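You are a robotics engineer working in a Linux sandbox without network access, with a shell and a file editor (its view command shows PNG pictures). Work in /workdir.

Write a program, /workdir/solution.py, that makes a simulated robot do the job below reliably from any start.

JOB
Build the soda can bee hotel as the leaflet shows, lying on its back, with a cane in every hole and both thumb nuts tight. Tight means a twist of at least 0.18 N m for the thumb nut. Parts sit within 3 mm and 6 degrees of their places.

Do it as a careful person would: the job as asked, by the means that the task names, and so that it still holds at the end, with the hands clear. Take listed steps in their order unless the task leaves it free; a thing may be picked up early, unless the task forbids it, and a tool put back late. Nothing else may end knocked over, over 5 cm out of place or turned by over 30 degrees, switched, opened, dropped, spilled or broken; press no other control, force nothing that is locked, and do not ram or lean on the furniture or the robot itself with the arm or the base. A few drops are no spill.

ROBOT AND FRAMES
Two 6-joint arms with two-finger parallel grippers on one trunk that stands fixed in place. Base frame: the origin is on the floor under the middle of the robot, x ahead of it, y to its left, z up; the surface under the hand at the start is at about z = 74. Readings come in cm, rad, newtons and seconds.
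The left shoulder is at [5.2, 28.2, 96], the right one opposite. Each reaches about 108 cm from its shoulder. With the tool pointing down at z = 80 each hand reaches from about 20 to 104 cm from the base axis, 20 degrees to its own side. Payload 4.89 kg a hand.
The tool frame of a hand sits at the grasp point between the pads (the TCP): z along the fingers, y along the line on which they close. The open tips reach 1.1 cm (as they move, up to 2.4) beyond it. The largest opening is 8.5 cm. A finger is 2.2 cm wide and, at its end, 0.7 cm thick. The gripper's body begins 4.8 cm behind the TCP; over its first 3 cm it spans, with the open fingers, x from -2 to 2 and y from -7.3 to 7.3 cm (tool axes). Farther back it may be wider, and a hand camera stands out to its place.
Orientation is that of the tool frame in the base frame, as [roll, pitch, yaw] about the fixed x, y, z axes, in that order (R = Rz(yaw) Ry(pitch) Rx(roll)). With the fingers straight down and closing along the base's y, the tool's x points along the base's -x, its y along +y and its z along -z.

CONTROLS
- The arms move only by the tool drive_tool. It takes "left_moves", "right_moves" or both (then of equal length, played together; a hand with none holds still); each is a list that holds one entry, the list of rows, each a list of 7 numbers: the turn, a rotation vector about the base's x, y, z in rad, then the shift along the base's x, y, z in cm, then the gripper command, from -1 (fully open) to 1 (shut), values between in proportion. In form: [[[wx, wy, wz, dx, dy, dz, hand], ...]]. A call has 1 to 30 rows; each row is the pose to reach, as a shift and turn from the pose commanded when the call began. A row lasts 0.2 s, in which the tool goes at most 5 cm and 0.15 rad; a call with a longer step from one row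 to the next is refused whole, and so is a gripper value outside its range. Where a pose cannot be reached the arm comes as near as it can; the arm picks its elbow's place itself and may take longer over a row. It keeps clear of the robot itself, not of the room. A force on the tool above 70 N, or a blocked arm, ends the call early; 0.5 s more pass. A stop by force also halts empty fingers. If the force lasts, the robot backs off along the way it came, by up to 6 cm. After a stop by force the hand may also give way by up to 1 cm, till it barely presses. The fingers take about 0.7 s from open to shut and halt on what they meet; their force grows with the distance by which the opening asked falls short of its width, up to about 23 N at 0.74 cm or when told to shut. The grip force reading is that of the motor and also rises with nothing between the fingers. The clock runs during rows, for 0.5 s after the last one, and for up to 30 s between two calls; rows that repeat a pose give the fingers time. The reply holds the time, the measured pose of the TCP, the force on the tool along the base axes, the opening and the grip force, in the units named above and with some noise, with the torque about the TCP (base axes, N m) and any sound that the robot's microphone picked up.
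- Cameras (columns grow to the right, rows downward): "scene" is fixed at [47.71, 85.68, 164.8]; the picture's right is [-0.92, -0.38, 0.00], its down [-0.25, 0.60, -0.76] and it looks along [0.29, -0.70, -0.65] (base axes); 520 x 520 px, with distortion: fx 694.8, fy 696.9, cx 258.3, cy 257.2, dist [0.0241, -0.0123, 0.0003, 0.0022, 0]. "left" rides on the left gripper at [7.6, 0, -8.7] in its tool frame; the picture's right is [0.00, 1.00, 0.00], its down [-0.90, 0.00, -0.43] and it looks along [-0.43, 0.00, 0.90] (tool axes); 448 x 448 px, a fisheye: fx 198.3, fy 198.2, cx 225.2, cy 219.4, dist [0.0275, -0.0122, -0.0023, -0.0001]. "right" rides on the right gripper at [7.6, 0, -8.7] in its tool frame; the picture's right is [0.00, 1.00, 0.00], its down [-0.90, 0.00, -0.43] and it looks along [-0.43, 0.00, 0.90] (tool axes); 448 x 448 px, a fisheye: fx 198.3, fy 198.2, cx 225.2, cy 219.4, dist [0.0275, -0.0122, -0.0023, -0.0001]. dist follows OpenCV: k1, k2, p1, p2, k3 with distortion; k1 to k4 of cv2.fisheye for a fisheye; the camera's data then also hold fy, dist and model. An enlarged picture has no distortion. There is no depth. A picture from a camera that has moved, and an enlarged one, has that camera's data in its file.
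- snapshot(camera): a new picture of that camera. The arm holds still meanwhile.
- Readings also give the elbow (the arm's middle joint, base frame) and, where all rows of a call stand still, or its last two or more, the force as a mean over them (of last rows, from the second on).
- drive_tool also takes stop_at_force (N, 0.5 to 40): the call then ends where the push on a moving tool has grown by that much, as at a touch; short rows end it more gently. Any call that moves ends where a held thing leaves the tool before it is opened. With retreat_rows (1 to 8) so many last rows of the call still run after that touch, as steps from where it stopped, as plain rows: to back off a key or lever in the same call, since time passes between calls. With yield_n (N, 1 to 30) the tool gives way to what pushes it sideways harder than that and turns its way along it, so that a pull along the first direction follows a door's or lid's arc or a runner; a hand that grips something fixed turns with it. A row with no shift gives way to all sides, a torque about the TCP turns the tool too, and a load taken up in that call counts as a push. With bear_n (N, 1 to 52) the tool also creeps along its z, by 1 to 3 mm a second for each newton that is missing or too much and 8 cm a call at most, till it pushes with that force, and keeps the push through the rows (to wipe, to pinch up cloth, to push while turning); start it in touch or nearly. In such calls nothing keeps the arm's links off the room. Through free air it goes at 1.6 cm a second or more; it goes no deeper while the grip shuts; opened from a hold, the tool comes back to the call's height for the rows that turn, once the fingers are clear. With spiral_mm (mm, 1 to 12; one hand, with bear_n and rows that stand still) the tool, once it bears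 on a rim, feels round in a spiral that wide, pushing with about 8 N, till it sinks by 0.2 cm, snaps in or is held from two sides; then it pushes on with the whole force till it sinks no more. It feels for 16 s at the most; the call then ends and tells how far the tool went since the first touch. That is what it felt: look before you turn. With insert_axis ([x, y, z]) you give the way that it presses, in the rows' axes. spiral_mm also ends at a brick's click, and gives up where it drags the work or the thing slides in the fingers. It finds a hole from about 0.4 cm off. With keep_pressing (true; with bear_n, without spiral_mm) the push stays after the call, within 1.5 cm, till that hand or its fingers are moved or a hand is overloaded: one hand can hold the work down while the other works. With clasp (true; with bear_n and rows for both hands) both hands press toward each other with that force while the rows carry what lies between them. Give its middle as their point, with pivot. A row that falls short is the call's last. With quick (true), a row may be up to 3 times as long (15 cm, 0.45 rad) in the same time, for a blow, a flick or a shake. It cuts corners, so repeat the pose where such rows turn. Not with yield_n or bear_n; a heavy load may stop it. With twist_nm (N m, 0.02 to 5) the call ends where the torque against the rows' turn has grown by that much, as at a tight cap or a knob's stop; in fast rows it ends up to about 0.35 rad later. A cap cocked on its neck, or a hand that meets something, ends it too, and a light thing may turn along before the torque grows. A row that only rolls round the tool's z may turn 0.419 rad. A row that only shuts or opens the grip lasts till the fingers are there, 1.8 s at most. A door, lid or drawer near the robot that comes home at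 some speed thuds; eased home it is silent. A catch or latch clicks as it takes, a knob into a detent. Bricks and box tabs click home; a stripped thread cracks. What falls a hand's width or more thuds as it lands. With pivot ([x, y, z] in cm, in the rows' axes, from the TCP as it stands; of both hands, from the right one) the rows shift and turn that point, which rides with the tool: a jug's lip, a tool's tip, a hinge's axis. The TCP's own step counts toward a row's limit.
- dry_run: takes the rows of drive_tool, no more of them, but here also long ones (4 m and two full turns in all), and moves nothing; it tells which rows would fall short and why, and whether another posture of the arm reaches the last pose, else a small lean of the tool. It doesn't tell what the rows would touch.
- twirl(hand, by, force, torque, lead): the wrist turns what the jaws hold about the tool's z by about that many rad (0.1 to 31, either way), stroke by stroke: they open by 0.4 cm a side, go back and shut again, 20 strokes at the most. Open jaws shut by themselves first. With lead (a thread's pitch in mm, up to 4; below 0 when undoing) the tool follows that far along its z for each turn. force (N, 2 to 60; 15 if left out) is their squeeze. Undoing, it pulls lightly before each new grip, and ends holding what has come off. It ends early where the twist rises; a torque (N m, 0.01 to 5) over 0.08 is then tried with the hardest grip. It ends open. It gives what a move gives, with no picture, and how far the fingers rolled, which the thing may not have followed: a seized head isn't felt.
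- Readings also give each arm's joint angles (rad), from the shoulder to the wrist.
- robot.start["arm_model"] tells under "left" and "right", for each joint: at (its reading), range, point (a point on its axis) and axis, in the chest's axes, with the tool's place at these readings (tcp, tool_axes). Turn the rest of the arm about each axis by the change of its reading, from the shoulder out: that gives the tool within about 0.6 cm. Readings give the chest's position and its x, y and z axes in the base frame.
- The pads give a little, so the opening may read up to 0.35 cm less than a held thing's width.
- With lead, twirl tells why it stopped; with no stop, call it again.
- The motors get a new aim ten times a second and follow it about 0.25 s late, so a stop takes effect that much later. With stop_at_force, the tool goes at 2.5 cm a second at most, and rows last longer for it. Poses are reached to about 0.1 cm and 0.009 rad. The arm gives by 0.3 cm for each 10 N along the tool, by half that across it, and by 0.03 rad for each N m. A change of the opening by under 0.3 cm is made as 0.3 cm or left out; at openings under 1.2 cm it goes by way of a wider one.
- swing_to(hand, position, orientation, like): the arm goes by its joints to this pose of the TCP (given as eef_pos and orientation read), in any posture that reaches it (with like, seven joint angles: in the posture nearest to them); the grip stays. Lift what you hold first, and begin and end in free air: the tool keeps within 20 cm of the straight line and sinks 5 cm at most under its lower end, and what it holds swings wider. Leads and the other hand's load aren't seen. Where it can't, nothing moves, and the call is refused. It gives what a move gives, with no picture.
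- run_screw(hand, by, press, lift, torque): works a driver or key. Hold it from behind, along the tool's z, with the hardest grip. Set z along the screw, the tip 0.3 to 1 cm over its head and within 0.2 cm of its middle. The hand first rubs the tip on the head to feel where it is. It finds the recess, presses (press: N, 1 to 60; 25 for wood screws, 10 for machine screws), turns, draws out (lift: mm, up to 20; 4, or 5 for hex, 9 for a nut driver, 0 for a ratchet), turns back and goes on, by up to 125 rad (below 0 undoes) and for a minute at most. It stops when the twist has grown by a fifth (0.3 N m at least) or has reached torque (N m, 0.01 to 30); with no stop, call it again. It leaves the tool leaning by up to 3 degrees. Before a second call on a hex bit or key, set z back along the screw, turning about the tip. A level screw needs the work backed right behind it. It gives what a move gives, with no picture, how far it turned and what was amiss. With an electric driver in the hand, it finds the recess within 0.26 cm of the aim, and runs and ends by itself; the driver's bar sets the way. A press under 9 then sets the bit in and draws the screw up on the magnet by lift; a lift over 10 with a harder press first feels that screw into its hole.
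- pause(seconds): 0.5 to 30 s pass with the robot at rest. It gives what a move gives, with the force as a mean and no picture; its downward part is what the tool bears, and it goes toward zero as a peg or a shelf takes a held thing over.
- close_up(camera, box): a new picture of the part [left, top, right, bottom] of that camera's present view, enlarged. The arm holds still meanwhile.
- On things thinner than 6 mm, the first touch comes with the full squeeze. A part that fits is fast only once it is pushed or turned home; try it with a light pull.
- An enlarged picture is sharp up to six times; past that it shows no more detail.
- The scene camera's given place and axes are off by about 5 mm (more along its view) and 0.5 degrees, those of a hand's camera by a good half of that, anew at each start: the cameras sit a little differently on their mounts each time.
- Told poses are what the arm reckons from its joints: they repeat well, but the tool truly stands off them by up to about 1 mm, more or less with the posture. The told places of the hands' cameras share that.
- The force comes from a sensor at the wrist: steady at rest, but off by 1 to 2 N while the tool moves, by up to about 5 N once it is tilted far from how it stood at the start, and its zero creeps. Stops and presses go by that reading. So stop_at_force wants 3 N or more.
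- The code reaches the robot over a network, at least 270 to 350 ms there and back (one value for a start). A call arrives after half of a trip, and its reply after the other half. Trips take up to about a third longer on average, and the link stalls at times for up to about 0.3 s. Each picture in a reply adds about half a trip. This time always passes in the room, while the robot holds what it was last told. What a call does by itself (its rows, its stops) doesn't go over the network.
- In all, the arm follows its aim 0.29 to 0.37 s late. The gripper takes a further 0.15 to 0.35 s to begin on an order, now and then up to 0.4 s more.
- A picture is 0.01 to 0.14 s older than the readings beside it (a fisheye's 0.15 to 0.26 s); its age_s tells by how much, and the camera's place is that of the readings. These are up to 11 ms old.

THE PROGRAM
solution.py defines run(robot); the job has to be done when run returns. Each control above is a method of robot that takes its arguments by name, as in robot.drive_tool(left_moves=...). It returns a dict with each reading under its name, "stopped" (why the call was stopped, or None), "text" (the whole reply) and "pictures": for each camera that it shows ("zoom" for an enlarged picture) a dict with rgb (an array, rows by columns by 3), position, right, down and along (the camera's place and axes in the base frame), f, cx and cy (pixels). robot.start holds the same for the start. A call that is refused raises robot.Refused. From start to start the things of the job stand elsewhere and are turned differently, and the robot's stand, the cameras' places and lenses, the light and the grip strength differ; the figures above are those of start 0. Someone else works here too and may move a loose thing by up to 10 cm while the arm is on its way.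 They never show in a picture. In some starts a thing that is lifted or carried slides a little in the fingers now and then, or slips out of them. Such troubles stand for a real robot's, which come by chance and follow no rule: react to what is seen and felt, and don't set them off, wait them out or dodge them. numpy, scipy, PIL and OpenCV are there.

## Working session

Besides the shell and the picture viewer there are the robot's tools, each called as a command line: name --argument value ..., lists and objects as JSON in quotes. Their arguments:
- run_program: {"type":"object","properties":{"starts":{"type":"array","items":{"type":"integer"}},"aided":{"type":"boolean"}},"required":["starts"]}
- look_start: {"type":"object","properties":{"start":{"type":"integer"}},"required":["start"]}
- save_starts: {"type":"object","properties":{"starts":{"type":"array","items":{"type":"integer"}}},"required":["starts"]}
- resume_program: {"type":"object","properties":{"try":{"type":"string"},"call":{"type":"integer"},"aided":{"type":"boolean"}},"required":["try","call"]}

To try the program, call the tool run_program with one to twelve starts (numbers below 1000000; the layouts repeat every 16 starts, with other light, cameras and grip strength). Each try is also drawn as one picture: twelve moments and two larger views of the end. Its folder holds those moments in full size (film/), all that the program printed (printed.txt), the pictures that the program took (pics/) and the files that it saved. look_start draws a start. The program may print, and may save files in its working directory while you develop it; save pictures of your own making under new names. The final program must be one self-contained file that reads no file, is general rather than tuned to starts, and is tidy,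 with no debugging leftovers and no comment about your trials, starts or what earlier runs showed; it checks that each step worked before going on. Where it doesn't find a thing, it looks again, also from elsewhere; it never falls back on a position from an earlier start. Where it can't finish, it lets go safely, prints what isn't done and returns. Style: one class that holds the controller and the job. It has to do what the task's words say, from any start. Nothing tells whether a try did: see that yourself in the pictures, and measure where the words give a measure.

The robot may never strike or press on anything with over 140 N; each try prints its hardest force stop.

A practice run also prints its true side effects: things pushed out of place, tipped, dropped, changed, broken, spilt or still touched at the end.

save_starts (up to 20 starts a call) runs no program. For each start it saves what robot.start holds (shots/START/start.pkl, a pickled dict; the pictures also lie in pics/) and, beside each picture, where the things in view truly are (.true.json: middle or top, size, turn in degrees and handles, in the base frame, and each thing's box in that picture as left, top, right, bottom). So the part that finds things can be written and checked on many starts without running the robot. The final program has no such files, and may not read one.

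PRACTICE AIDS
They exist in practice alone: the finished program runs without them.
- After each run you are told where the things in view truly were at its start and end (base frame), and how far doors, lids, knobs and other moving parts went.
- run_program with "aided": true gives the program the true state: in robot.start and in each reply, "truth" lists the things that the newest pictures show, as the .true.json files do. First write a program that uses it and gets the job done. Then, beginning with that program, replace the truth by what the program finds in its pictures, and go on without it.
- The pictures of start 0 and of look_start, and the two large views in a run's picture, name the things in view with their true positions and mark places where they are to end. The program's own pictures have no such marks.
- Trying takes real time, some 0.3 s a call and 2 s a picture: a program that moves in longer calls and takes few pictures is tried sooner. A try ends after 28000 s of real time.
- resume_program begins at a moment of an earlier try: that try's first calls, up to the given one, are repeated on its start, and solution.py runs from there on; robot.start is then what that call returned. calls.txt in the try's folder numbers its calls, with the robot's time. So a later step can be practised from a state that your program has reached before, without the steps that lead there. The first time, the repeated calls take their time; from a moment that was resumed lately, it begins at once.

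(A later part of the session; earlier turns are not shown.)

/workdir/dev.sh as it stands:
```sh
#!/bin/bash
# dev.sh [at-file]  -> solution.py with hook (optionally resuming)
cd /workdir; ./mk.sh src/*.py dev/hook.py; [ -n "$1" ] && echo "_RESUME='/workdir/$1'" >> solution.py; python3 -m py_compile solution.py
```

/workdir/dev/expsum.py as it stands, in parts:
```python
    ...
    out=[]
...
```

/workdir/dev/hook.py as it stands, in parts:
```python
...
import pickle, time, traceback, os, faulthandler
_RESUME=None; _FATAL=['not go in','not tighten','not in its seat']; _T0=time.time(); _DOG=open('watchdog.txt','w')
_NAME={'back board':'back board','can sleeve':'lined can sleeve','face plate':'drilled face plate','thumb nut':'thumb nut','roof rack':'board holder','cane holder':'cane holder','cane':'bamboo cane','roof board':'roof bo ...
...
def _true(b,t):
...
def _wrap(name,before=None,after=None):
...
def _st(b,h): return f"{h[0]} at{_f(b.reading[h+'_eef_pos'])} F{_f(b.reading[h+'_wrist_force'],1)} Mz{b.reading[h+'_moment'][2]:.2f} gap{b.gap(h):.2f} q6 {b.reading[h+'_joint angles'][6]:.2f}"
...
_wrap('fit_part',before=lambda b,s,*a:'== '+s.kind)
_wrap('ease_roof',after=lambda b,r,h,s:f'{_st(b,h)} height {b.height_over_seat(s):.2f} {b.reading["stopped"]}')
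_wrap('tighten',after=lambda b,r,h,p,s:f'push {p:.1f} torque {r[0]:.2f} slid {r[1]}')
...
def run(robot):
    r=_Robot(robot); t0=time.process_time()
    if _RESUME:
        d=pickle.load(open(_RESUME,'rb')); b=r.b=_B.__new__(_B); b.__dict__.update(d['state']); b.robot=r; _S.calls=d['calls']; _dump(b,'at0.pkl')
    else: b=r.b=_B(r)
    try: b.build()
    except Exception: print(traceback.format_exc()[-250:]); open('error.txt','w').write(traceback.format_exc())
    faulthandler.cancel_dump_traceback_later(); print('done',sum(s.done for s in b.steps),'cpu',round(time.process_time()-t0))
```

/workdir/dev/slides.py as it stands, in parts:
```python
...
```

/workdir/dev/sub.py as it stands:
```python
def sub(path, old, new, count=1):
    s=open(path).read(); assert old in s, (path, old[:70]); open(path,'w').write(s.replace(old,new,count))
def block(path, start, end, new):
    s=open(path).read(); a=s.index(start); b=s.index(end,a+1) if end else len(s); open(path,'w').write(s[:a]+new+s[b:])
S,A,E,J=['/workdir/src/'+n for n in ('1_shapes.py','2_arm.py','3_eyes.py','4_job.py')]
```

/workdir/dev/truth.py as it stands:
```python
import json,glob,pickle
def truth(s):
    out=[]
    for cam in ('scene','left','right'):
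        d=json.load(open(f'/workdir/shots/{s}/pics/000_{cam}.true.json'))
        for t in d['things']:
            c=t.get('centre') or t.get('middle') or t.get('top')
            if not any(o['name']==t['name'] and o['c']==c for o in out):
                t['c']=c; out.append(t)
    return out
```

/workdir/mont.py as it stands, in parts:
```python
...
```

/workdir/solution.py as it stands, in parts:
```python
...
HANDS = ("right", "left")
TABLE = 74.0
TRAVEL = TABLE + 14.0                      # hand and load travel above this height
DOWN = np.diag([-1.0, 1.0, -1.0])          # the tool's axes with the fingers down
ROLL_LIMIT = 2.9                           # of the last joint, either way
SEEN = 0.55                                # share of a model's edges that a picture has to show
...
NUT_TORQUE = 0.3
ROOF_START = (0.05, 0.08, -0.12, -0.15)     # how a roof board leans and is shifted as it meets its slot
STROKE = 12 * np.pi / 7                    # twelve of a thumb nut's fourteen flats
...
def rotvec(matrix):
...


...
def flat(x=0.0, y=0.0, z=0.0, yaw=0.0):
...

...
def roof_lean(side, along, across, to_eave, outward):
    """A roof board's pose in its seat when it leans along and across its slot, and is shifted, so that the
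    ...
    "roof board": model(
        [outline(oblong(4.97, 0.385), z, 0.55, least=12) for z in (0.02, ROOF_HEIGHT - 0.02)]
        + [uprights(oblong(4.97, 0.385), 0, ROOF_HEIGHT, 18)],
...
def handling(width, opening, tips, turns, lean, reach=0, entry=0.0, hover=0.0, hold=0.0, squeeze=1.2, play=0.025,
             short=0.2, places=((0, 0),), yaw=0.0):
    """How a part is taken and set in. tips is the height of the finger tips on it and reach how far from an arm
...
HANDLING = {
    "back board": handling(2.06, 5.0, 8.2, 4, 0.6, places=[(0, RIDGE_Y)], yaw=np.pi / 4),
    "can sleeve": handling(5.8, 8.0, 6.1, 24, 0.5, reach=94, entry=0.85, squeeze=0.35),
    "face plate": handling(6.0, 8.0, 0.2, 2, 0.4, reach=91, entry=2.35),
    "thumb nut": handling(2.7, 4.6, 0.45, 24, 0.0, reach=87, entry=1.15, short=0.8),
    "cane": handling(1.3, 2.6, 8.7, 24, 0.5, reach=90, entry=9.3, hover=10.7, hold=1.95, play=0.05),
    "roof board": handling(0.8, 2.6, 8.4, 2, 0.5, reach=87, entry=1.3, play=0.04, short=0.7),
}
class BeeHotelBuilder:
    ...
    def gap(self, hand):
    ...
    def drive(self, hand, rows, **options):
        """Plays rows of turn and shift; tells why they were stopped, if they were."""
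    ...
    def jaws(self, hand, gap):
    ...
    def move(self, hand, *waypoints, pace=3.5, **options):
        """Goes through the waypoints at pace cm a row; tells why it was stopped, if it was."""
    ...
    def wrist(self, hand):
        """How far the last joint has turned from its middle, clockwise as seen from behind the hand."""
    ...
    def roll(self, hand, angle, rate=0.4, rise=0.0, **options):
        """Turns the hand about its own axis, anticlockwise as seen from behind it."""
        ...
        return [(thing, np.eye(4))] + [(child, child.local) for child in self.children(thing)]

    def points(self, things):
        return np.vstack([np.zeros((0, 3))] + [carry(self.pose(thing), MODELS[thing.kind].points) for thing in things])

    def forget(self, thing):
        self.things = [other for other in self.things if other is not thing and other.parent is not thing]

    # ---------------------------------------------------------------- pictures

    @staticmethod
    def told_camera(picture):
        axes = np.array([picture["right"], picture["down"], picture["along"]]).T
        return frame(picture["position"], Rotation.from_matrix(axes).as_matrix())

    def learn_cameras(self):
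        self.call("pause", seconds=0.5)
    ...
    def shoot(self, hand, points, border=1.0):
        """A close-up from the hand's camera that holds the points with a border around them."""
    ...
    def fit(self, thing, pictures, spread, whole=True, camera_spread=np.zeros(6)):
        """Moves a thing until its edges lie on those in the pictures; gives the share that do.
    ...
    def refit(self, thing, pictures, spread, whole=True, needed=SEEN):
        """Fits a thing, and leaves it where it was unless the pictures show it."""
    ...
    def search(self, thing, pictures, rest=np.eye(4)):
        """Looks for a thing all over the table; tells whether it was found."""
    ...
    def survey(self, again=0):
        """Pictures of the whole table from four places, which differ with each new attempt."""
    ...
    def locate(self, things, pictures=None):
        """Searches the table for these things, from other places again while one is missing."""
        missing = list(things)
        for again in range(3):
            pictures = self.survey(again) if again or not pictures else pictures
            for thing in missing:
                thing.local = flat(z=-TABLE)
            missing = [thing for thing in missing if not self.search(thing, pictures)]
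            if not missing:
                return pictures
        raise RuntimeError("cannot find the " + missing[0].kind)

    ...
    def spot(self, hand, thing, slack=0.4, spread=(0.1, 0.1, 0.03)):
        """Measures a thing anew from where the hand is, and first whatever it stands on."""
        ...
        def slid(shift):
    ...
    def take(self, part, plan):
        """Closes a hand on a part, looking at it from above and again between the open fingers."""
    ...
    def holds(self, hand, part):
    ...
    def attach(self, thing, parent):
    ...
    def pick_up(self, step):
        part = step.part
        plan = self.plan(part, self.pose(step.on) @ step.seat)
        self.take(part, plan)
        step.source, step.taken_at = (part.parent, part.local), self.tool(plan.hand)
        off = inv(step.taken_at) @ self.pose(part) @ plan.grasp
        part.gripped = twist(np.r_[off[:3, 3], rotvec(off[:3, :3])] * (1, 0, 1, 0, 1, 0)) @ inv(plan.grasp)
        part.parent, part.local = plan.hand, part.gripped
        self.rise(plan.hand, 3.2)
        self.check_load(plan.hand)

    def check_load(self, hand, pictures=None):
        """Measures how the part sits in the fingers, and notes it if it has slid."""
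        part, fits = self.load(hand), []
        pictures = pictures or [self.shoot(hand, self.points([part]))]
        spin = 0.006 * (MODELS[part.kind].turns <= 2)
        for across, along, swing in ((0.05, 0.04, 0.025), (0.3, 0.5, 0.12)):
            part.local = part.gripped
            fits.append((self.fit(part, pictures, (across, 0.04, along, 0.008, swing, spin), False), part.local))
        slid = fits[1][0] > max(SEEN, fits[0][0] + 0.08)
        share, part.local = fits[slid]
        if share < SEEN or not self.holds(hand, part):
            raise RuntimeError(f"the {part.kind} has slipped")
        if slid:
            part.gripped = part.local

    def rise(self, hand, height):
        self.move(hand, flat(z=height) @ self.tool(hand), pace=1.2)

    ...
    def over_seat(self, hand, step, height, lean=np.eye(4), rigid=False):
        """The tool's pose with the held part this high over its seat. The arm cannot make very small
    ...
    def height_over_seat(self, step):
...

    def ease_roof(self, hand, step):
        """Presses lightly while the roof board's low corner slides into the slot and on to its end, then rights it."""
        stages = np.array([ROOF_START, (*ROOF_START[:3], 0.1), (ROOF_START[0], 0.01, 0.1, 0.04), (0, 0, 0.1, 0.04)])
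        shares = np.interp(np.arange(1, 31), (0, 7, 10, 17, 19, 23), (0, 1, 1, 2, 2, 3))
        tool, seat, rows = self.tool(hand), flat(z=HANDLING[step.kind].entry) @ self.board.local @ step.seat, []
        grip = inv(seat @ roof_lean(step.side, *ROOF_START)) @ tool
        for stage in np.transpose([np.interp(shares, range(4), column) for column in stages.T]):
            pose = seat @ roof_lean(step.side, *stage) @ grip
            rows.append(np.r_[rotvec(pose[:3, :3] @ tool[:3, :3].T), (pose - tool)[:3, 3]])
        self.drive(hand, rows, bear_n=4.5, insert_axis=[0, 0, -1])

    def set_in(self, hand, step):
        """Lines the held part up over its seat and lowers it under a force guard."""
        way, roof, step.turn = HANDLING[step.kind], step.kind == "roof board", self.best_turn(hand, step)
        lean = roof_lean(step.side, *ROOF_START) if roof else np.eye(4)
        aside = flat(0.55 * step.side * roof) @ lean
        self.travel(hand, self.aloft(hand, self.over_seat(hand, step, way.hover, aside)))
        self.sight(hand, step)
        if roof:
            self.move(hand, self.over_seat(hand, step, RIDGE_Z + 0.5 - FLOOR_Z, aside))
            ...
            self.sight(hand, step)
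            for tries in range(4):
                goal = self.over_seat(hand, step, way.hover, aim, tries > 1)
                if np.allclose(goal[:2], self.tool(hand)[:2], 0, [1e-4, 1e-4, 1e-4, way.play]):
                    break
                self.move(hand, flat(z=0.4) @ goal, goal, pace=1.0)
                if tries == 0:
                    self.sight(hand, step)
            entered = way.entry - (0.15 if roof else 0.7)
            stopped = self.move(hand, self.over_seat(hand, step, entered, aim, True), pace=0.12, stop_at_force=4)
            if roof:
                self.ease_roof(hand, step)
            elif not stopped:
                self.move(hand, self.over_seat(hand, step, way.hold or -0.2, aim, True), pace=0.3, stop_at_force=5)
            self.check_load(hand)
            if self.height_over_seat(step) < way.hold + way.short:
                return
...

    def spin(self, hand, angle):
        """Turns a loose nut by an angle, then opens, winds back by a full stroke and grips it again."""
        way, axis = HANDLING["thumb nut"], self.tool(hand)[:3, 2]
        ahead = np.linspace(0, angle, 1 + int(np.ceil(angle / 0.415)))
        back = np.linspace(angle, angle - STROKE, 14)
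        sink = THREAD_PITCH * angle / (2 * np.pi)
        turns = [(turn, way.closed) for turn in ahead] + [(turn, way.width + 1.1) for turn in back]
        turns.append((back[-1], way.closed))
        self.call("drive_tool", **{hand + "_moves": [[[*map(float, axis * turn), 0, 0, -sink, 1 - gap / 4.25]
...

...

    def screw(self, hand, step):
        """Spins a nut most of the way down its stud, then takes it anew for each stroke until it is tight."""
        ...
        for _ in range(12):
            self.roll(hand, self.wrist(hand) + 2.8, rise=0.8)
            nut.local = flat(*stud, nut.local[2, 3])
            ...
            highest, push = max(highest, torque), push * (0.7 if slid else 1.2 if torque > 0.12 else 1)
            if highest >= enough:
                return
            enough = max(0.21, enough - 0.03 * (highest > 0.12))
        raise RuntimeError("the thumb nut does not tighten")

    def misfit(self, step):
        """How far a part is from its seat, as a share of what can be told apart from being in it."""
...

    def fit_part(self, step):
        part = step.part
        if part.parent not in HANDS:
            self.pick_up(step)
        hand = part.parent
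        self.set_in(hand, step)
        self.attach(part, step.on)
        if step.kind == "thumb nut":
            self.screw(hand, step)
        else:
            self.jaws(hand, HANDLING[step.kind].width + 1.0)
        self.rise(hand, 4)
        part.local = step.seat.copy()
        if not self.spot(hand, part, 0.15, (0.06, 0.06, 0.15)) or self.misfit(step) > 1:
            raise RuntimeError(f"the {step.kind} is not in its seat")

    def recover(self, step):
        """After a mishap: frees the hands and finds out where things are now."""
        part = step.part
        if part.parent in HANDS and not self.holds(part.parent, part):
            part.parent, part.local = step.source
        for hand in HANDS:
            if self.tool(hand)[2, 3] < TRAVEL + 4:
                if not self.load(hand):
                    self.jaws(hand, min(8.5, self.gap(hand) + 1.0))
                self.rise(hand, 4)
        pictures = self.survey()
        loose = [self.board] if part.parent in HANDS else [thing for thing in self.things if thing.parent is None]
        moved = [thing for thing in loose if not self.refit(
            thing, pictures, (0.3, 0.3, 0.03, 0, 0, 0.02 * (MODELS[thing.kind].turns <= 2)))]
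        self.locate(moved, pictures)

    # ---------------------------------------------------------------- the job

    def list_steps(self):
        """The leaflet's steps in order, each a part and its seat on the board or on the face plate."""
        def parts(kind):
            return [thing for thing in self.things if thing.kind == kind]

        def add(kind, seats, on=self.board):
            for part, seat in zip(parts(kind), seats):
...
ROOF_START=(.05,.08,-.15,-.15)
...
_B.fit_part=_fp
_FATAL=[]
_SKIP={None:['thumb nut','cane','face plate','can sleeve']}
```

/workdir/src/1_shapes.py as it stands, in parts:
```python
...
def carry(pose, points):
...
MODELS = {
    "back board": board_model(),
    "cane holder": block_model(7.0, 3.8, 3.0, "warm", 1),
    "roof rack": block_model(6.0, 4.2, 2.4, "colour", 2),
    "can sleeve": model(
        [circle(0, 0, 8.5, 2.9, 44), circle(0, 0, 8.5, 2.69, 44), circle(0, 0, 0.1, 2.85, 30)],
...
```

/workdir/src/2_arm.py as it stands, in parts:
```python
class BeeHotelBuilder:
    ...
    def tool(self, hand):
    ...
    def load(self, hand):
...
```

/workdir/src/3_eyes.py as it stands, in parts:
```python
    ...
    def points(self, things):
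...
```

```bash
cd /workdir; python3 dev/expsum.py 022; python3 dev/slides.py 022; for s in 27 28; do echo == $s; grep -B14 -A1 "TROUBLE.*slipped" runs/022_start$s/log.txt | grep -v "fit back" | cut -c1-150; done
```

```text
start14 | H | F(1.6 1.3) F(1.7 1.4) F(1.6 1.4) F | G(1.7 1.4) G | H(1.7 1.7) H | F(1.6 1.3) F | G | H | F | F | G | H | F | G | H(1.1 1.1) H(1.2 1.2) H | F | G
start16 | G | H | F | G | H(1.4 1.4) H | F | G | H | H(1.2 1.2) H | F | G | H(1.5 1.5) H | F(1.7 1.4) F | G | H(1.5 1.5) H | F
start20 | H(1.7 1.7) H | F | G(1.4 1.5) G | H | F | G | H | F(1.4 1.6) F | F | G | H | F | G | H | F | G
start27 | F | G(1.7 1.4) G(1.5 1.6) G(1.9 1.5) G | H(1.0 1.0) H | F(0.9 0.8) F | G | H | F | G | G | | | |
start28 | H(1.0 1.0) H | F | G | H(1.4 1.4) H(1.2 1.2) H(1.4 1.4) H | F | G | H(1.4 1.4) H | | F(1.2 1.3) F | G | H | F | G | H | F(0.9 0.9) F | G(0.8 0.9) G |
start29 | G | H | F | G | H | F(1.3 1.4) F(1.9 1.6) F | | H | F | G | H(1.1 1.1) H | | F | G | H | F | G(1.9 1.6) G | H | F | G | G(1.1 1.1) G | H(1.5 1.5) H | | H | | F(1.6 1.3) F(1.6 1.2) F(1.7 1.5) F(1.6 1.3) F | G | H | F | G(1.6 1.4) G | H(1.3 1.3) H | F(1.6 1.2) F | G(1.6 0.7)
start30 | F | G(1.9 1.6) G | H | F | | G | H | F | G | H | F | G | H | H | F | G | H | F | G | H | F
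start31 | H(1.3 1.3) H | F | G | H(1.5 1.5) H(1.4 1.4) H(1.4 1.4) H | F | G | H(1.4 1.4) H(1.4 1.4) H(1.4 1.4) H | F | F | G | H | F | G | H | F | G
F 63 ok 0.75 median [0.39 0.07] in after 2 0.75
G 55 ok 0.8 median [0.29 0.04] in after 2 0.8
H 69 ok 0.65 median [0.23 0.23] in after 2 0.65
022_start14 c107:board -0.30 c254:board -0.28 c294:board -0.25 c328:board -0.18 c355:board -0.41 c416:board -0.26 c479:board -0.28 c509:board -0.24 c539:board -0.18 c588:board -0.27 c618:board -0.31
022_start16 c117:board -0.16 c284:board -0.14 c315:board -0.14 c321:board +0.29 c350:board -0.14
022_start20 c63:board +0.16 c81:board -0.27 c187:board -0.36 c257:board -0.32 c400:board -0.29 c417:board -0.29 c449:board -0.31 c477:board -0.28 c507:board -0.26 c536:board -0.27 c584:board -0.25
022_start27 c115:board +0.40 c129:board -0.34 c172:board -0.31 c319:board -0.18 c352:board -0.17 c413:board +12.63
022_start28 c170:board -0.26 c176:board +0.78 c179:board -0.62 c232:board -0.34 c271:board -0.31 c476:board -0.68 c568:board -0.30 c608:board -0.27 c662:board +10.74
022_start29 c88:board -0.21 c144:board -0.26 c259:board +11.30 c316:board -0.34 c346:board -0.21 c352:board +0.36 c355:board -0.36 c382:board -0.24 c444:board -0.25 c477:board -0.33 c510:board -0.30 c540:board -1.64 c588:board -0.21 c613:board +0.48 c616:board -0.47 c643:board -0.33 c831:board +0.88 c837:board -0.14 c970:board -0.14 c1000:board +0.62 c1003:board -0.77
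022_start30 c231:board -0.15 c489:board +0.17 c515:board -0.17 c553:board -0.24 c611:board -0.28 c644:board -0.28 c695:board -0.27
022_start31 c159:board +0.16 c289:board +0.28 c354:board -0.14
== 27
 776.0 c400   plan roof board right cost -0.0 lean 6
 776.0 c400   take 
 779.2 c403    fit roof board  0.98 d[-0.02 -0.01 0.01] r[-0.2 0.1 -0.0] err[0.09 0.06 -0.03] tilt0 p 401 402
 782.0 c406    fit roof board  0.97 d[-0.00 -0.00 0.01] r[0.0 -0.0 0.0] err[0.09 0.05 -0.04] tilt0 p 404 405
 786.7 c407    move r at[80.56 -6.14 86.54] F[-0.1 -0.8 0.3] Mz0.00 gap2.60 q6 -0.21 off[-0.08 -0.03 0.07] 0.5deg 
 788.2 c408    jaws 0.0 r at[80.56 -6.14 86.55] F[-0.3 -0.4 0.5] Mz-0.01 gap0.80 q6 -0.21 f25.0
 790.4 c410   fit roof board held 0.93 d[0.01 0.06 -0.02] r[0.3 -0.3 0.2] err[0.08 0.11 -0.10] tilt0 p 409
 790.4 c410   fit roof board held 0.81 d[-0.26 -0.07 0.21] r[-0.5 1.5 0.1] err[-0.19 -0.02 0.14] tilt0 p 409
 790.4 c410   set_in 
 793.1 c411    move r at[80.52 -6.49 99.13] F[-0.2 -0.5 -0.2] Mz-0.01 gap0.00 q6 -0.21 off[0.37 0.79 -0.16] 4.2deg stopped in row 6 (right hand): the 
 793.1 c413    fit roof board held 0.46 d[-0.10 0.12 0.06] r[-0.9 1.6 -0.3] err[-2.88 -8.55 12.61] tilt0 p 411 412
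 793.1 c413    fit roof board held 0.66 d[-0.63 -0.37 -0.47] r[-3.7 8.0 0.7] err[-3.40 -9.04 12.07] tilt0 p 411 412
 793.1 c413    !! TROUBLE set_in the roof board has slipped
 793.1 c413  recover 
== 28
 593.8 c327   fit roof board  0.83 d[-0.08 0.04 -0.02] r[0.3 1.1 0.0] err[-0.04 0.04 -0.05] tilt0 p 325 326
 593.8 c327   misfit roof board 0.19
 593.8 c327  fit_part == roof board
 593.8 c327   plan roof board left cost -0.0 lean 6
 593.8 c327   take 
 597.0 c330    fit roof board  0.83 d[-0.03 0.00 0.03] r[-0.0 0.1 -0.0] err[-0.05 0.04 -0.01] tilt0 p 328 329
 599.6 c333    fit roof board  0.85 d[-0.02 0.01 0.02] r[0.1 0.1 0.0] err[-0.07 0.04 0.01] tilt0 p 331 332
 604.0 c334    move l at[79.14 12.52 86.56] F[-0.1 -1.0 1.3] Mz0.03 gap2.60 q6 0.03 off[0.08 -0.02 0.04] 0.5deg 
 605.5 c335    jaws 0.0 l at[79.14 12.52 86.57] F[0.3 -0.7 1.0] Mz0.03 gap0.81 q6 0.03 f22.4
 607.2 c336   move l at[79.16 12.54 89.68] F[0.1 -0.2 -0.3] Mz0.00 gap0.00 q6 0.03 off[0.02 0.02 -0.09] 0.0deg stopped in row 6 (left hand): the held 
 607.2 c337   fit roof board held 0.55 d[0.01 0.06 0.03] r[0.3 0.3 0.0] err[-0.05 0.18 3.15] tilt0 p 336
 607.2 c337   fit roof board held 0.80 d[-0.14 0.06 -1.08] r[-0.4 -3.6 -0.1] err[-0.20 0.17 2.04] tilt0 p 336
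 607.2 c337   !! TROUBLE fit_part the roof board has slipped
 607.2 c337  recover 
--
1148.9 c648   plan roof board right cost 0.1 lean 6
1148.9 c648   take 
1158.5 c652    fit roof rack  0.95 d[0.13 0.03 -0.06] r[0.0 0.0 0.1] err[0.01 0.15 -0.06] tilt0 p 650 651
1158.5 c652    fit roof board  0.95 d[-0.04 -0.03 0.03] r[-0.2 0.6 0.2] err[-0.04 0.11 -0.04] tilt0 p 650 651
1161.3 c655    fit roof rack  0.97 d[0.01 -0.03 -0.04] r[0.0 0.0 0.1] err[0.03 0.12 -0.04] tilt0 p 653 654
1161.3 c655    fit roof board  0.96 d[0.02 -0.02 0.01] r[-0.2 -0.2 -0.2] err[-0.02 0.04 -0.01] tilt0 p 653 654
1165.7 c656    move r at[78.71 -12.48 85.47] F[-0.4 0.9 1.2] Mz0.00 gap2.65 q6 -0.74 off[0.00 -0.01 -0.02] 0.1deg 
1167.2 c657    jaws 0.0 r at[78.71 -12.48 85.48] F[-0.6 1.0 0.8] Mz-0.01 gap0.81 q6 -0.74 f22.3
1169.3 c659   fit roof board held 0.92 d[0.01 0.07 -0.04] r[0.4 -0.2 0.1] err[-0.03 0.20 -0.05] tilt0 p 658
1169.3 c659   fit roof board held 0.81 d[-0.18 -0.14 0.17] r[-0.5 0.9 0.0] err[-0.22 -0.01 0.16] tilt0 p 658
1169.3 c659   set_in 
1171.7 c660    move r at[78.68 -12.51 98.12] F[-0.5 0.3 -0.1] Mz-0.04 gap0.00 q6 -0.74 off[-4.38 -10.45 -1.10] 11.1deg stopped in row 5 (right hand): 
1171.7 c662    fit roof board held 0.54 d[0.12 0.09 -0.02] r[2.2 -0.6 0.3] err[-2.12 -2.79 10.71] tilt46 p 660 661
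1171.7 c662    fit roof board held 0.67 d[0.29 0.35 -0.41] r[-0.2 1.1 0.3] err[-1.94 -2.54 10.32] tilt46 p 660 661
1171.7 c662    !! TROUBLE set_in the roof board has slipped
1171.7 c662  recover 
```

```bash
cd /workdir && for r in runs/019* runs/020* runs/021* runs/022*; do echo -n "${r#runs/}:$(grep -m1 -E 'jaws 0.0' $r/log.txt | grep -o 'f[0-9.]*$') "; done; echo; ls runs/022_start28; grep -n -i -E "held|left the|thud" runs/022_start2[789]/calls.txt runs/022_start30/calls.txt | cut -c1-260 | head -20; for s in 29 30; do echo == $s; grep -B9 "TROUBLE.*slipped" runs/022_start$s/log.txt | grep -v "fit back" | cut -c1-150; done
```

```text
019_start0:f22.6 019_start1:f37.0 019_start10:f34.4 019_start2:f20.2 019_start3:f39.9 019_start4:f31.6 019_start5:f26.9 019_start6:f37.3 020_start11:f35.1 020_start12:f28.7 020_start13:f36.7 020_start14:f31.1 020_start15:f29.9 020_start16:f43.1 020_start17:f21.0 020_start18:f25.6 020_start19:f36.7 020_start20:f27.1 020_start7:f42.6 020_start8:f44.0 021_start14:f31.0 021_start21:f43.1 021_start22:f32.3 021_start23:f43.7 021_start24:f28.9 021_start25:f36.6 021_start26:f29.6 021_start27:f24.8 022_start14:f30.6 022_start16:f43.3 022_start20:f26.7 022_start27:f24.7 022_start28:f23.1 022_start29:f31.3 022_start30:f34.3 022_start31:f43.9 
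at353.pkl
at39.pkl
at638.pkl
calls.txt
error.txt
film
film.png
log.txt
pics
printed.txt
solution.py
states.pkl
survey.pkl
watchdog.txt
== 29
 471.6 c252    fit roof board  1.00 d[-0.02 -0.01 -0.01] r[-0.1 0.1 0.0] err[-0.02 0.11 0.16] tilt0 p 250 251
 476.3 c253    move r at[76.38 0.53 86.70] F[-0.6 -0.3 0.4] Mz0.01 gap2.60 q6 -0.15 off[-0.02 0.04 0.03] 0.2deg 
 478.1 c254    jaws 0.0 r at[76.38 0.52 86.70] F[-1.0 0.2 0.5] Mz0.01 gap0.81 q6 -0.15 f31.1
 480.3 c256   fit roof board held 0.84 d[-0.09 -0.01 -0.02] r[-0.2 -0.2 -0.0] err[-0.00 0.01 0.11] tilt0 p 255
 480.3 c256   fit roof board held 0.84 d[-0.36 -0.16 0.04] r[-1.2 1.7 -0.1] err[-0.28 -0.14 0.16] tilt0 p 255
 480.3 c256   set_in 
 482.7 c257    move r at[76.35 0.48 97.97] F[-0.7 -0.6 -0.1] Mz0.00 gap0.00 q6 -0.15 off[0.97 -0.22 -1.28] 4.9deg stopped in row 5 (right hand): the h
 482.7 c259    fit roof board held 0.40 d[-0.06 -0.01 0.04] r[-0.7 1.2 0.2] err[-0.11 0.09 11.47] tilt0 p 257 258
 482.7 c259    fit roof board held 0.55 d[-0.57 -0.20 -0.47] r[-7.7 16.1 0.1] err[-0.62 -0.10 10.96] tilt0 p 257 258
 482.7 c259    !! TROUBLE set_in the roof board has slipped
--
 742.2 c408    fit roof board  1.00 d[-0.01 -0.01 0.02] r[-0.0 0.1 -0.0] err[0.07 0.09 0.19] tilt0 p 406 407
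 744.9 c411    fit roof board  1.00 d[-0.02 -0.01 -0.01] r[-0.1 0.1 0.0] err[0.05 0.08 0.16] tilt0 p 409 410
 749.5 c412    move r at[76.08 0.48 86.59] F[-1.1 0.1 0.2] Mz0.00 gap2.60 q6 -0.16 off[0.01 0.02 -0.07] 0.2deg 
 751.1 c413    jaws 0.0 r at[76.08 0.47 86.60] F[-0.5 -0.1 0.4] Mz0.01 gap0.81 q6 -0.16 f31.1
 752.9 c414   move r at[76.08 0.46 89.82] F[-0.7 -0.2 -0.9] Mz0.00 gap0.00 q6 -0.16 off[0.00 -0.01 0.02] 0.0deg stopped in row 6 (right hand): the hel
 752.9 c415   fit roof board held 0.50 d[-0.23 -0.11 0.01] r[-1.5 3.0 0.3] err[-0.19 -0.03 3.39] tilt0 p 414
 752.9 c415   fit roof board held 0.75 d[-0.60 -0.32 -0.28] r[1.3 -2.3 -0.0] err[-0.55 -0.24 3.10] tilt0 p 414
 752.9 c415   !! TROUBLE fit_part the roof board has slipped
--
1536.8 c851    fit roof board  1.00 d[-0.01 0.03 0.02] r[0.0 0.1 -0.0] err[-0.12 0.15 0.02] tilt0 p 849 850
1539.6 c854    fit roof board  1.00 d[-0.08 -0.01 0.01] r[-0.3 0.8 -0.0] err[-0.22 0.16 0.02] tilt0 p 852 853
1544.0 c855    move l at[81.99 -3.41 86.63] F[0.0 0.0 0.2] Mz0.01 gap2.60 q6 -0.73 off[-0.01 0.03 0.03] 0.5deg 
1545.8 c856    jaws 0.0 l at[82.00 -3.40 86.64] F[0.9 1.0 0.2] Mz-0.05 gap0.81 q6 -0.73 f30.9
1547.7 c857   move l at[82.05 -3.45 89.79] F[0.1 0.1 -0.4] Mz-0.03 gap0.00 q6 -0.73 off[0.05 -0.05 -0.05] 0.2deg stopped in row 6 (left hand): the hel
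1547.7 c858   fit roof board held 0.33 d[0.14 -0.01 0.00] r[-0.8 -0.7 -0.3] err[-0.02 0.00 3.17] tilt1 p 857
1547.7 c858   fit roof board held 0.62 d[0.10 0.18 -0.77] r[-6.0 -3.3 -0.0] err[-0.05 0.19 2.39] tilt1 p 857
1547.7 c858   !! TROUBLE fit_part the roof board has slipped
== 30
 403.1 c197    fit roof board  0.90 d[-0.02 0.04 0.04] r[0.3 0.2 0.0] err[-0.01 0.15 0.12] tilt0 p 195 196
 408.0 c198    move l at[82.84 1.36 86.58] F[-0.3 0.3 0.2] Mz0.00 gap2.61 q6 -0.52 off[-0.02 -0.02 -0.05] 0.3deg 
 409.6 c199    jaws 0.0 l at[82.83 1.35 86.61] F[-0.1 0.6 0.2] Mz-0.02 gap0.81 q6 -0.52 f33.8
 411.8 c201   fit roof board held 0.79 d[-0.09 0.12 0.05] r[1.5 1.7 0.2] err[-0.05 0.15 0.14] tilt0 p 200
 411.8 c201   fit roof board held 0.82 d[0.03 -0.01 -0.17] r[-1.0 -0.8 0.2] err[0.07 0.02 -0.08] tilt0 p 200
 411.8 c201   set_in 
 415.4 c204    fit roof board held 0.49 d[0.09 0.00 0.02] r[-0.3 -0.2 0.6] err[0.09 -0.01 0.19] tilt6 p 202 203
 415.4 c204    fit roof board held 0.55 d[0.02 -0.00 -0.22] r[-2.0 -0.5 0.0] err[0.01 -0.02 -0.05] tilt6 p 202 203
 415.4 c204    !! TROUBLE set_in the roof board has slipped
```

```bash
cd /workdir && cat > dev/slides.py <<'E'
exec(open('/workdir/dev/off.py').read())
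NAME={'can sleeve':'lined can sleeve','face plate':'drilled face plate','thumb nut':'thumb nut','cane':'bamboo cane','roof board':'roof board'}
for run in sorted(sum([glob.glob(f'/workdir/runs/{a}*') for a in sys.argv[1:]],[])):
    f=open(run+'/states.pkl','rb'); out=[]; last=None; grasps=0; k=0
    while True:
        try: n,q,things,fix,rd=pickle.load(f)
        except EOFError: break
        part=next((t for t in things if t.parent==q.hand),None)
        if part is None: last=None; continue
        T=[o['centre'] for o in rd.get('truth') or [] if o['name']==NAME[part.kind]]
        if not T: continue
        c=carry(q.tool@part.local,(0,0,MODELS[part.kind].points[:,2].max()/2)); t=min(T,key=lambda t:norm(c-t))
        if norm(c-t)>3 and q.gap>.3: continue
        now=carry(inv(q.tool),t)
        if last is None:
            grasps+=1; k=0; last=carry(part.gripped,(0,0,MODELS[part.kind].points[:,2].max()/2))
        k+=1
        if now[2]-last[2]>.17 and k<=4 and last[2]<50: out.append(f"c{n}:{part.kind.split()[-1]}#{grasps}.{k}"+('OUT' if q.gap<.3 else f"{now[2]-last[2]:+.2f}"))
        last=now if q.gap>.3 else now+99
    print(run.split('/')[-1],grasps,*out)
E
timeout 500 python3 dev/slides.py 018 019 020 021 022; sed -n '335,338p' runs/022_start28/calls.txt | cut -c1-300
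```

```text
018_start1 4
018_start10 4 c73:plate#2.2+0.62
018_start3 0
018_start9 4
019_start0 4
019_start1 4
019_start10 11 c73:plate#2.2+0.49
019_start2 4
019_start3 4
019_start4 11
019_start5 11
019_start6 11
020_start11 13
020_start12 12 c74:plate#2.2+0.27 c414:board#12.2+0.32
020_start13 12
020_start14 13
020_start15 13
020_start16 13
020_start17 13
020_start18 13 c75:plate#2.2+0.43
020_start19 13
020_start20 13
020_start7 13
020_start8 13
021_start14 2
021_start21 2
021_start22 2
021_start23 2 c252:board#2.2+0.39
021_start24 2
021_start25 3 c49:board#1.1+0.19
021_start26 2
021_start27 2 c63:board#1.2+0.22
022_start14 16 c89:board#2.1+0.19 c202:board#4.1+0.24 c287:board#6.1+0.21 c348:board#8.1+0.30 c412:board#10.1+0.18 c445:board#11.1+0.20 c475:board#12.1+0.20 c505:board#13.1+0.19 c535:board#14.1+0.17 c584:board#15.1+0.23 c614:board#16.1+0.24
022_start16 16
022_start20 16 c103:board#2.1+0.21 c136:board#3.1+0.19 c180:board#4.1+0.27 c211:board#5.1+0.19 c244:board#6.1+0.20 c307:board#8.1+0.24 c413:board#11.1+0.17 c442:board#12.1+0.21 c473:board#13.1+0.18 c503:board#14.1+0.19 c532:board#15.1+0.17 c565:board#16.1+0.19
022_start27 10 c95:board#2.1+0.24 c165:board#3.1+0.29 c250:board#5.1+0.29 c411:board#10.2OUT
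022_start28 17 c103:board#2.1+0.19 c135:board#3.1+0.20 c228:board#5.1+0.26 c261:board#6.1+0.27 c292:board#7.1+0.17 c336:board#8.1OUT c404:board#10.1+0.17 c435:board#11.1+0.20 c466:board#12.1+0.60 c497:board#13.1+0.30 c529:board#14.1+0.23 c561:board#15.1+0.27 c601:board#16.1+0.20 c660:board#17.2OUT
022_start29 33 c81:board#2.1+0.18 c110:board#3.1+0.25 c172:board#5.1+0.20 c202:board#6.1+0.22 c257:board#7.2OUT c312:board#9.1+0.20 c375:board#11.1+0.18 c414:board#12.1OUT c473:board#14.1+0.23 c506:board#15.1+0.26 c536:board#16.1+1.62 c567:board#17.1+0.22 c611:board#18.2+0.54 c639:board#19.1+0.20 c672:board#20.1+0.21 c857:board#25.1OUT c998:board#28.2+0.61
022_start30 21 c93:board#2.1+0.18 c167:board#4.1+0.19 c282:board#8.1+0.23 c315:board#9.1+0.19 c347:board#10.1+0.23 c377:board#11.1+0.20 c408:board#12.1+0.18 c502:board#15.1+0.19 c535:board#16.1+0.22 c662:board#20.1+0.20 c691:board#21.1+0.19
022_start31 16
335 605.5 s drive_tool
336 607.2 s drive_tool
337 607.5 s close_up
338 609.4 s drive_tool
```

```bash
cd /workdir
python3 - <<'E'
exec(open('/workdir/dev/sub.py').read())
sub(S,"0.55, least=12)","0.55, least=8)")
sub(S,"ROOF_START = (0.05, 0.08, -0.12, -0.15)     # how a roof board leans and is shifted as it meets its slot",
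      "ROOF_START = (0.05, 0.08, -0.35, -0.15)    # how a roof board leans and is shifted as it meets its slot")
sub(S,'handling(0.8, 2.6, 8.4, 2, 0.5, reach=87, entry=1.3, play=0.04, short=0.7)','handling(0.8, 2.6, 7.2, 2, 0.5, reach=87, entry=1.3, hover=2.1, play=0.04, short=0.6)')
sub(S,"reach=94, entry=0.85, squeeze=0.35)","reach=94, entry=0.85, squeeze=0.35, short=0.4)")
sub(S,"reach=91, entry=2.35)","reach=91, entry=2.35, short=0.4)")
sub(S,"hold=1.95, play=0.05)","hold=1.95, play=0.05, short=0.6)")
sub(S,"ROLL_LIMIT = 2.9 ","NOWHERE = np.array([[1, 0, 0, 0], [0, 1, 0, 0], [0, 0, 1, -TABLE], [0, 0, 0, 1]])    # the pose of a lost thing\nROLL_LIMIT = 2.9 ")
block(E,"    def forget(self","    # ---------------------------------------------------------------- pictures","")
block(J,"    def check_load(","    def rise(",'''    def check_load(self, hand, pictures=None):
        """Makes sure that the part is still held, measures how it sits in the fingers and notes it if it has slid."""
        part, fits = self.load(hand), []
        if not self.holds(hand, part):
            raise RuntimeError(f"the {part.kind} has slipped out")
        pictures = pictures or [self.shoot(hand, self.points([part]))]
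        spin = 0.006 * (MODELS[part.kind].turns <= 2)
        for across, along, swing in ((0.05, 0.04, 0.025), (0.3, 0.5, 0.12)):
            part.local = part.gripped
            fits.append((self.fit(part, pictures, (across, 0.04, along, 0.008, swing, spin), False), part.local))
        if fits[1][0] > max(SEEN, fits[0][0] + 0.08):
            part.gripped = fits[1][1]
        part.local = fits[0][1] if fits[0][0] > max(SEEN, fits[1][0] - 0.08) else part.gripped

''')
block(J,"    def ease_roof(","    def set_in(",'''    def ease_roof(self, hand, step):
        """Presses lightly while the roof board's low corner slides into the slot and on to its end, then rights
        the board against that end. Tells how far the hand sank."""
        along, across, to_eave, _ = stage = ROOF_START
        seat, tool = flat(z=HANDLING[step.kind].entry) @ self.board.local @ step.seat, self.tool(hand)
        grip = inv(seat @ roof_lean(step.side, *stage)) @ tool
        for times, stages in (((0, 8, 11, 27), [(along, across, to_eave, 0.12)] * 2 + [(along, 0, 0.15, 0.04)]),
                              ((0, 16, 23, 26), [(0, 0, 0.35, 0.03)] * 2 + [(0, 0, 0.2, 0)])):
            path = np.transpose([np.interp(range(31), times, column) for column in np.transpose([stage] + stages)])
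            poses = [seat @ roof_lean(step.side, *at) @ grip for at in path]
            self.drive(hand, [np.r_[rotvec(pose[:3, :3] @ poses[0][:3, :3].T), (pose - poses[0])[:3, 3]]
                              for pose in poses[1:]], bear_n=5, insert_axis=[0, 0, -1])
            stage = stages[-1]
        return (tool - self.tool(hand))[2, 3]

''')
block(J,"            entered = way.entry","    def spin(",'''            stopped = self.move(hand, self.over_seat(hand, step, way.entry - 0.7, aim, True), pace=0.12, stop_at_force=4)
            sunk = self.ease_roof(hand, step) if roof else 0.0
            if not roof and not stopped:
                self.move(hand, self.over_seat(hand, step, way.hold or -0.2, aim, True), pace=0.3, stop_at_force=5)
            self.check_load(hand)
            if self.height_over_seat(step) < way.hold + way.short or sunk > 1.1:
                return
            self.move(hand, flat(z=way.hover + 0.4 - self.height_over_seat(step)) @ self.tool(hand), pace=0.5)
        raise RuntimeError(f"the {step.kind} does not go in")

''')
block(J,"    def screw(","            self.roll(hand, self.wrist(hand) + 2.8",'''    def spin_down(self, hand):
        """Spins a nut that has just been set on its stud most of the way down."""
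        for angle in [float(np.clip(STROKE / 2 - self.wrist(hand), 0.1, STROKE))] + [STROKE] * 5:
            self.spin(hand, angle)

    def screw(self, hand, step):
        """Takes a nut on its stud anew for each stroke until it is tight."""
        nut, way, stud = step.part, HANDLING[step.kind], step.seat[:2, 3]
        push, highest, enough = self.reading[hand + "_finger_force"] / 3, 0.0, NUT_TORQUE
        self.jaws(hand, way.width + 1.2)
        for _ in range(12):
''')
sub(J,"            if highest >= enough:\n                return\n","            if highest >= enough:\n                print(f\"thumb nut tightened to {highest:.2f} N m\")\n                return\n")
block(J,"    def fit_part(","    # ---------------------------------------------------------------- the job",'''    def fit_part(self, step):
        """Does whatever a step still needs, and looks whether its part then sits as it should."""
        part, nut = step.part, step.kind == "thumb nut"
        if part.parent is not step.on or (self.misfit(step) > 1 and not nut):
            if part.parent not in HANDS:
                self.pick_up(step)
            hand = part.parent
            self.set_in(hand, step)
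            self.attach(part, step.on)
            if nut:
                self.spin_down(hand)
                part.local = flat(z=0.1) @ step.seat
        else:
            plan = self.plan(part, self.pose(part))
            hand = plan.hand
            self.take(part, plan)
        if nut:
            self.screw(hand, step)
        else:
            self.jaws(hand, HANDLING[step.kind].width + 1.0)
        self.rise(hand, 4)
        part.local = step.seat.copy()
        if not self.spot(hand, part, 0.15, (0.06, 0.06, 0.15)) or self.misfit(step) > 1:
            raise RuntimeError(f"the {step.kind} is not in its seat")

    def back_off(self):
        """Lifts the hands that are down among the parts, opening those that are not carrying one."""
        for hand in HANDS:
            if self.tool(hand)[2, 3] < TRAVEL + 4:
                if not self.load(hand):
                    self.jaws(hand, min(8.5, self.gap(hand) + 1.0))
                self.rise(hand, 4)

    def find_again(self, step, pictures):
        """Looks for a step's part where it came from, in its seat and all over the table."""
        part = step.part
        turn = 0.02 * (MODELS[part.kind].turns <= 2)
        for part.parent, part.local in (step.source, (step.on, step.seat)):
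            if self.refit(part, pictures, (0.12, 0.12, 0.03 if part.parent is None else 0.5, 0.02, 0.02, turn), False):
                return True
        part.parent, part.local = None, NOWHERE
        return self.search(part, pictures)

    def recover(self, step):
        """After a mishap: frees the hands and finds out where things are now."""
        part = step.part
        carried = part.parent in HANDS and self.holds(part.parent, part)
        if not carried:
            part.parent, part.local = None, NOWHERE
        self.back_off()
        for again in range(3):
            pictures = self.survey(again)
            for thing in [self.board] if carried else self.things:
                spread = (0.3, 0.3, 0.03, 0, 0, 0.02 * (MODELS[thing.kind].turns <= 2))
                if thing.parent is None and thing is not part and not self.refit(thing, pictures, spread):
                    self.search(thing, pictures)
            if carried or self.find_again(step, pictures):
                return
        raise RuntimeError(f"cannot find the {part.kind}")

''')
sub(J,"thing.local = flat(z=-TABLE)","thing.local = NOWHERE")
sub(J,"        step.source, step.taken_at = (part.parent, part.local), self.tool(plan.hand)\n        off = inv(step.taken_at) @","        step.source = part.parent, part.local\n        off = inv(self.tool(plan.hand)) @")
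H='/workdir/dev/hook.py'
sub(H,"_FATAL=['not go in','not tighten','not in its seat']","_FATAL=[]")
sub(H,"_wrap('ease_roof',after=lambda b,r,h,s:f'{_st(b,h)} height","_wrap('find_again',after=lambda b,r,s,p:f'{r} {s.part.parent and s.part.parent.kind} {_true(b,s.part)}')\n_wrap('ease_roof',after=lambda b,r,h,s:f'{_st(b,h)} sunk {r:.2f} height")
sub(H,"print(traceback.format_exc()[-250:])","print(traceback.format_exc().splitlines()[-1])")
E
./dev.sh && python3 - <<'E'
import ast,builtins
src=open('/workdir/solution.py').read(); compile(src,'s','exec'); print(len(src.splitlines()))
E
python3 -m pyflakes solution.py 2>/dev/null | head
```

```text
1331
```

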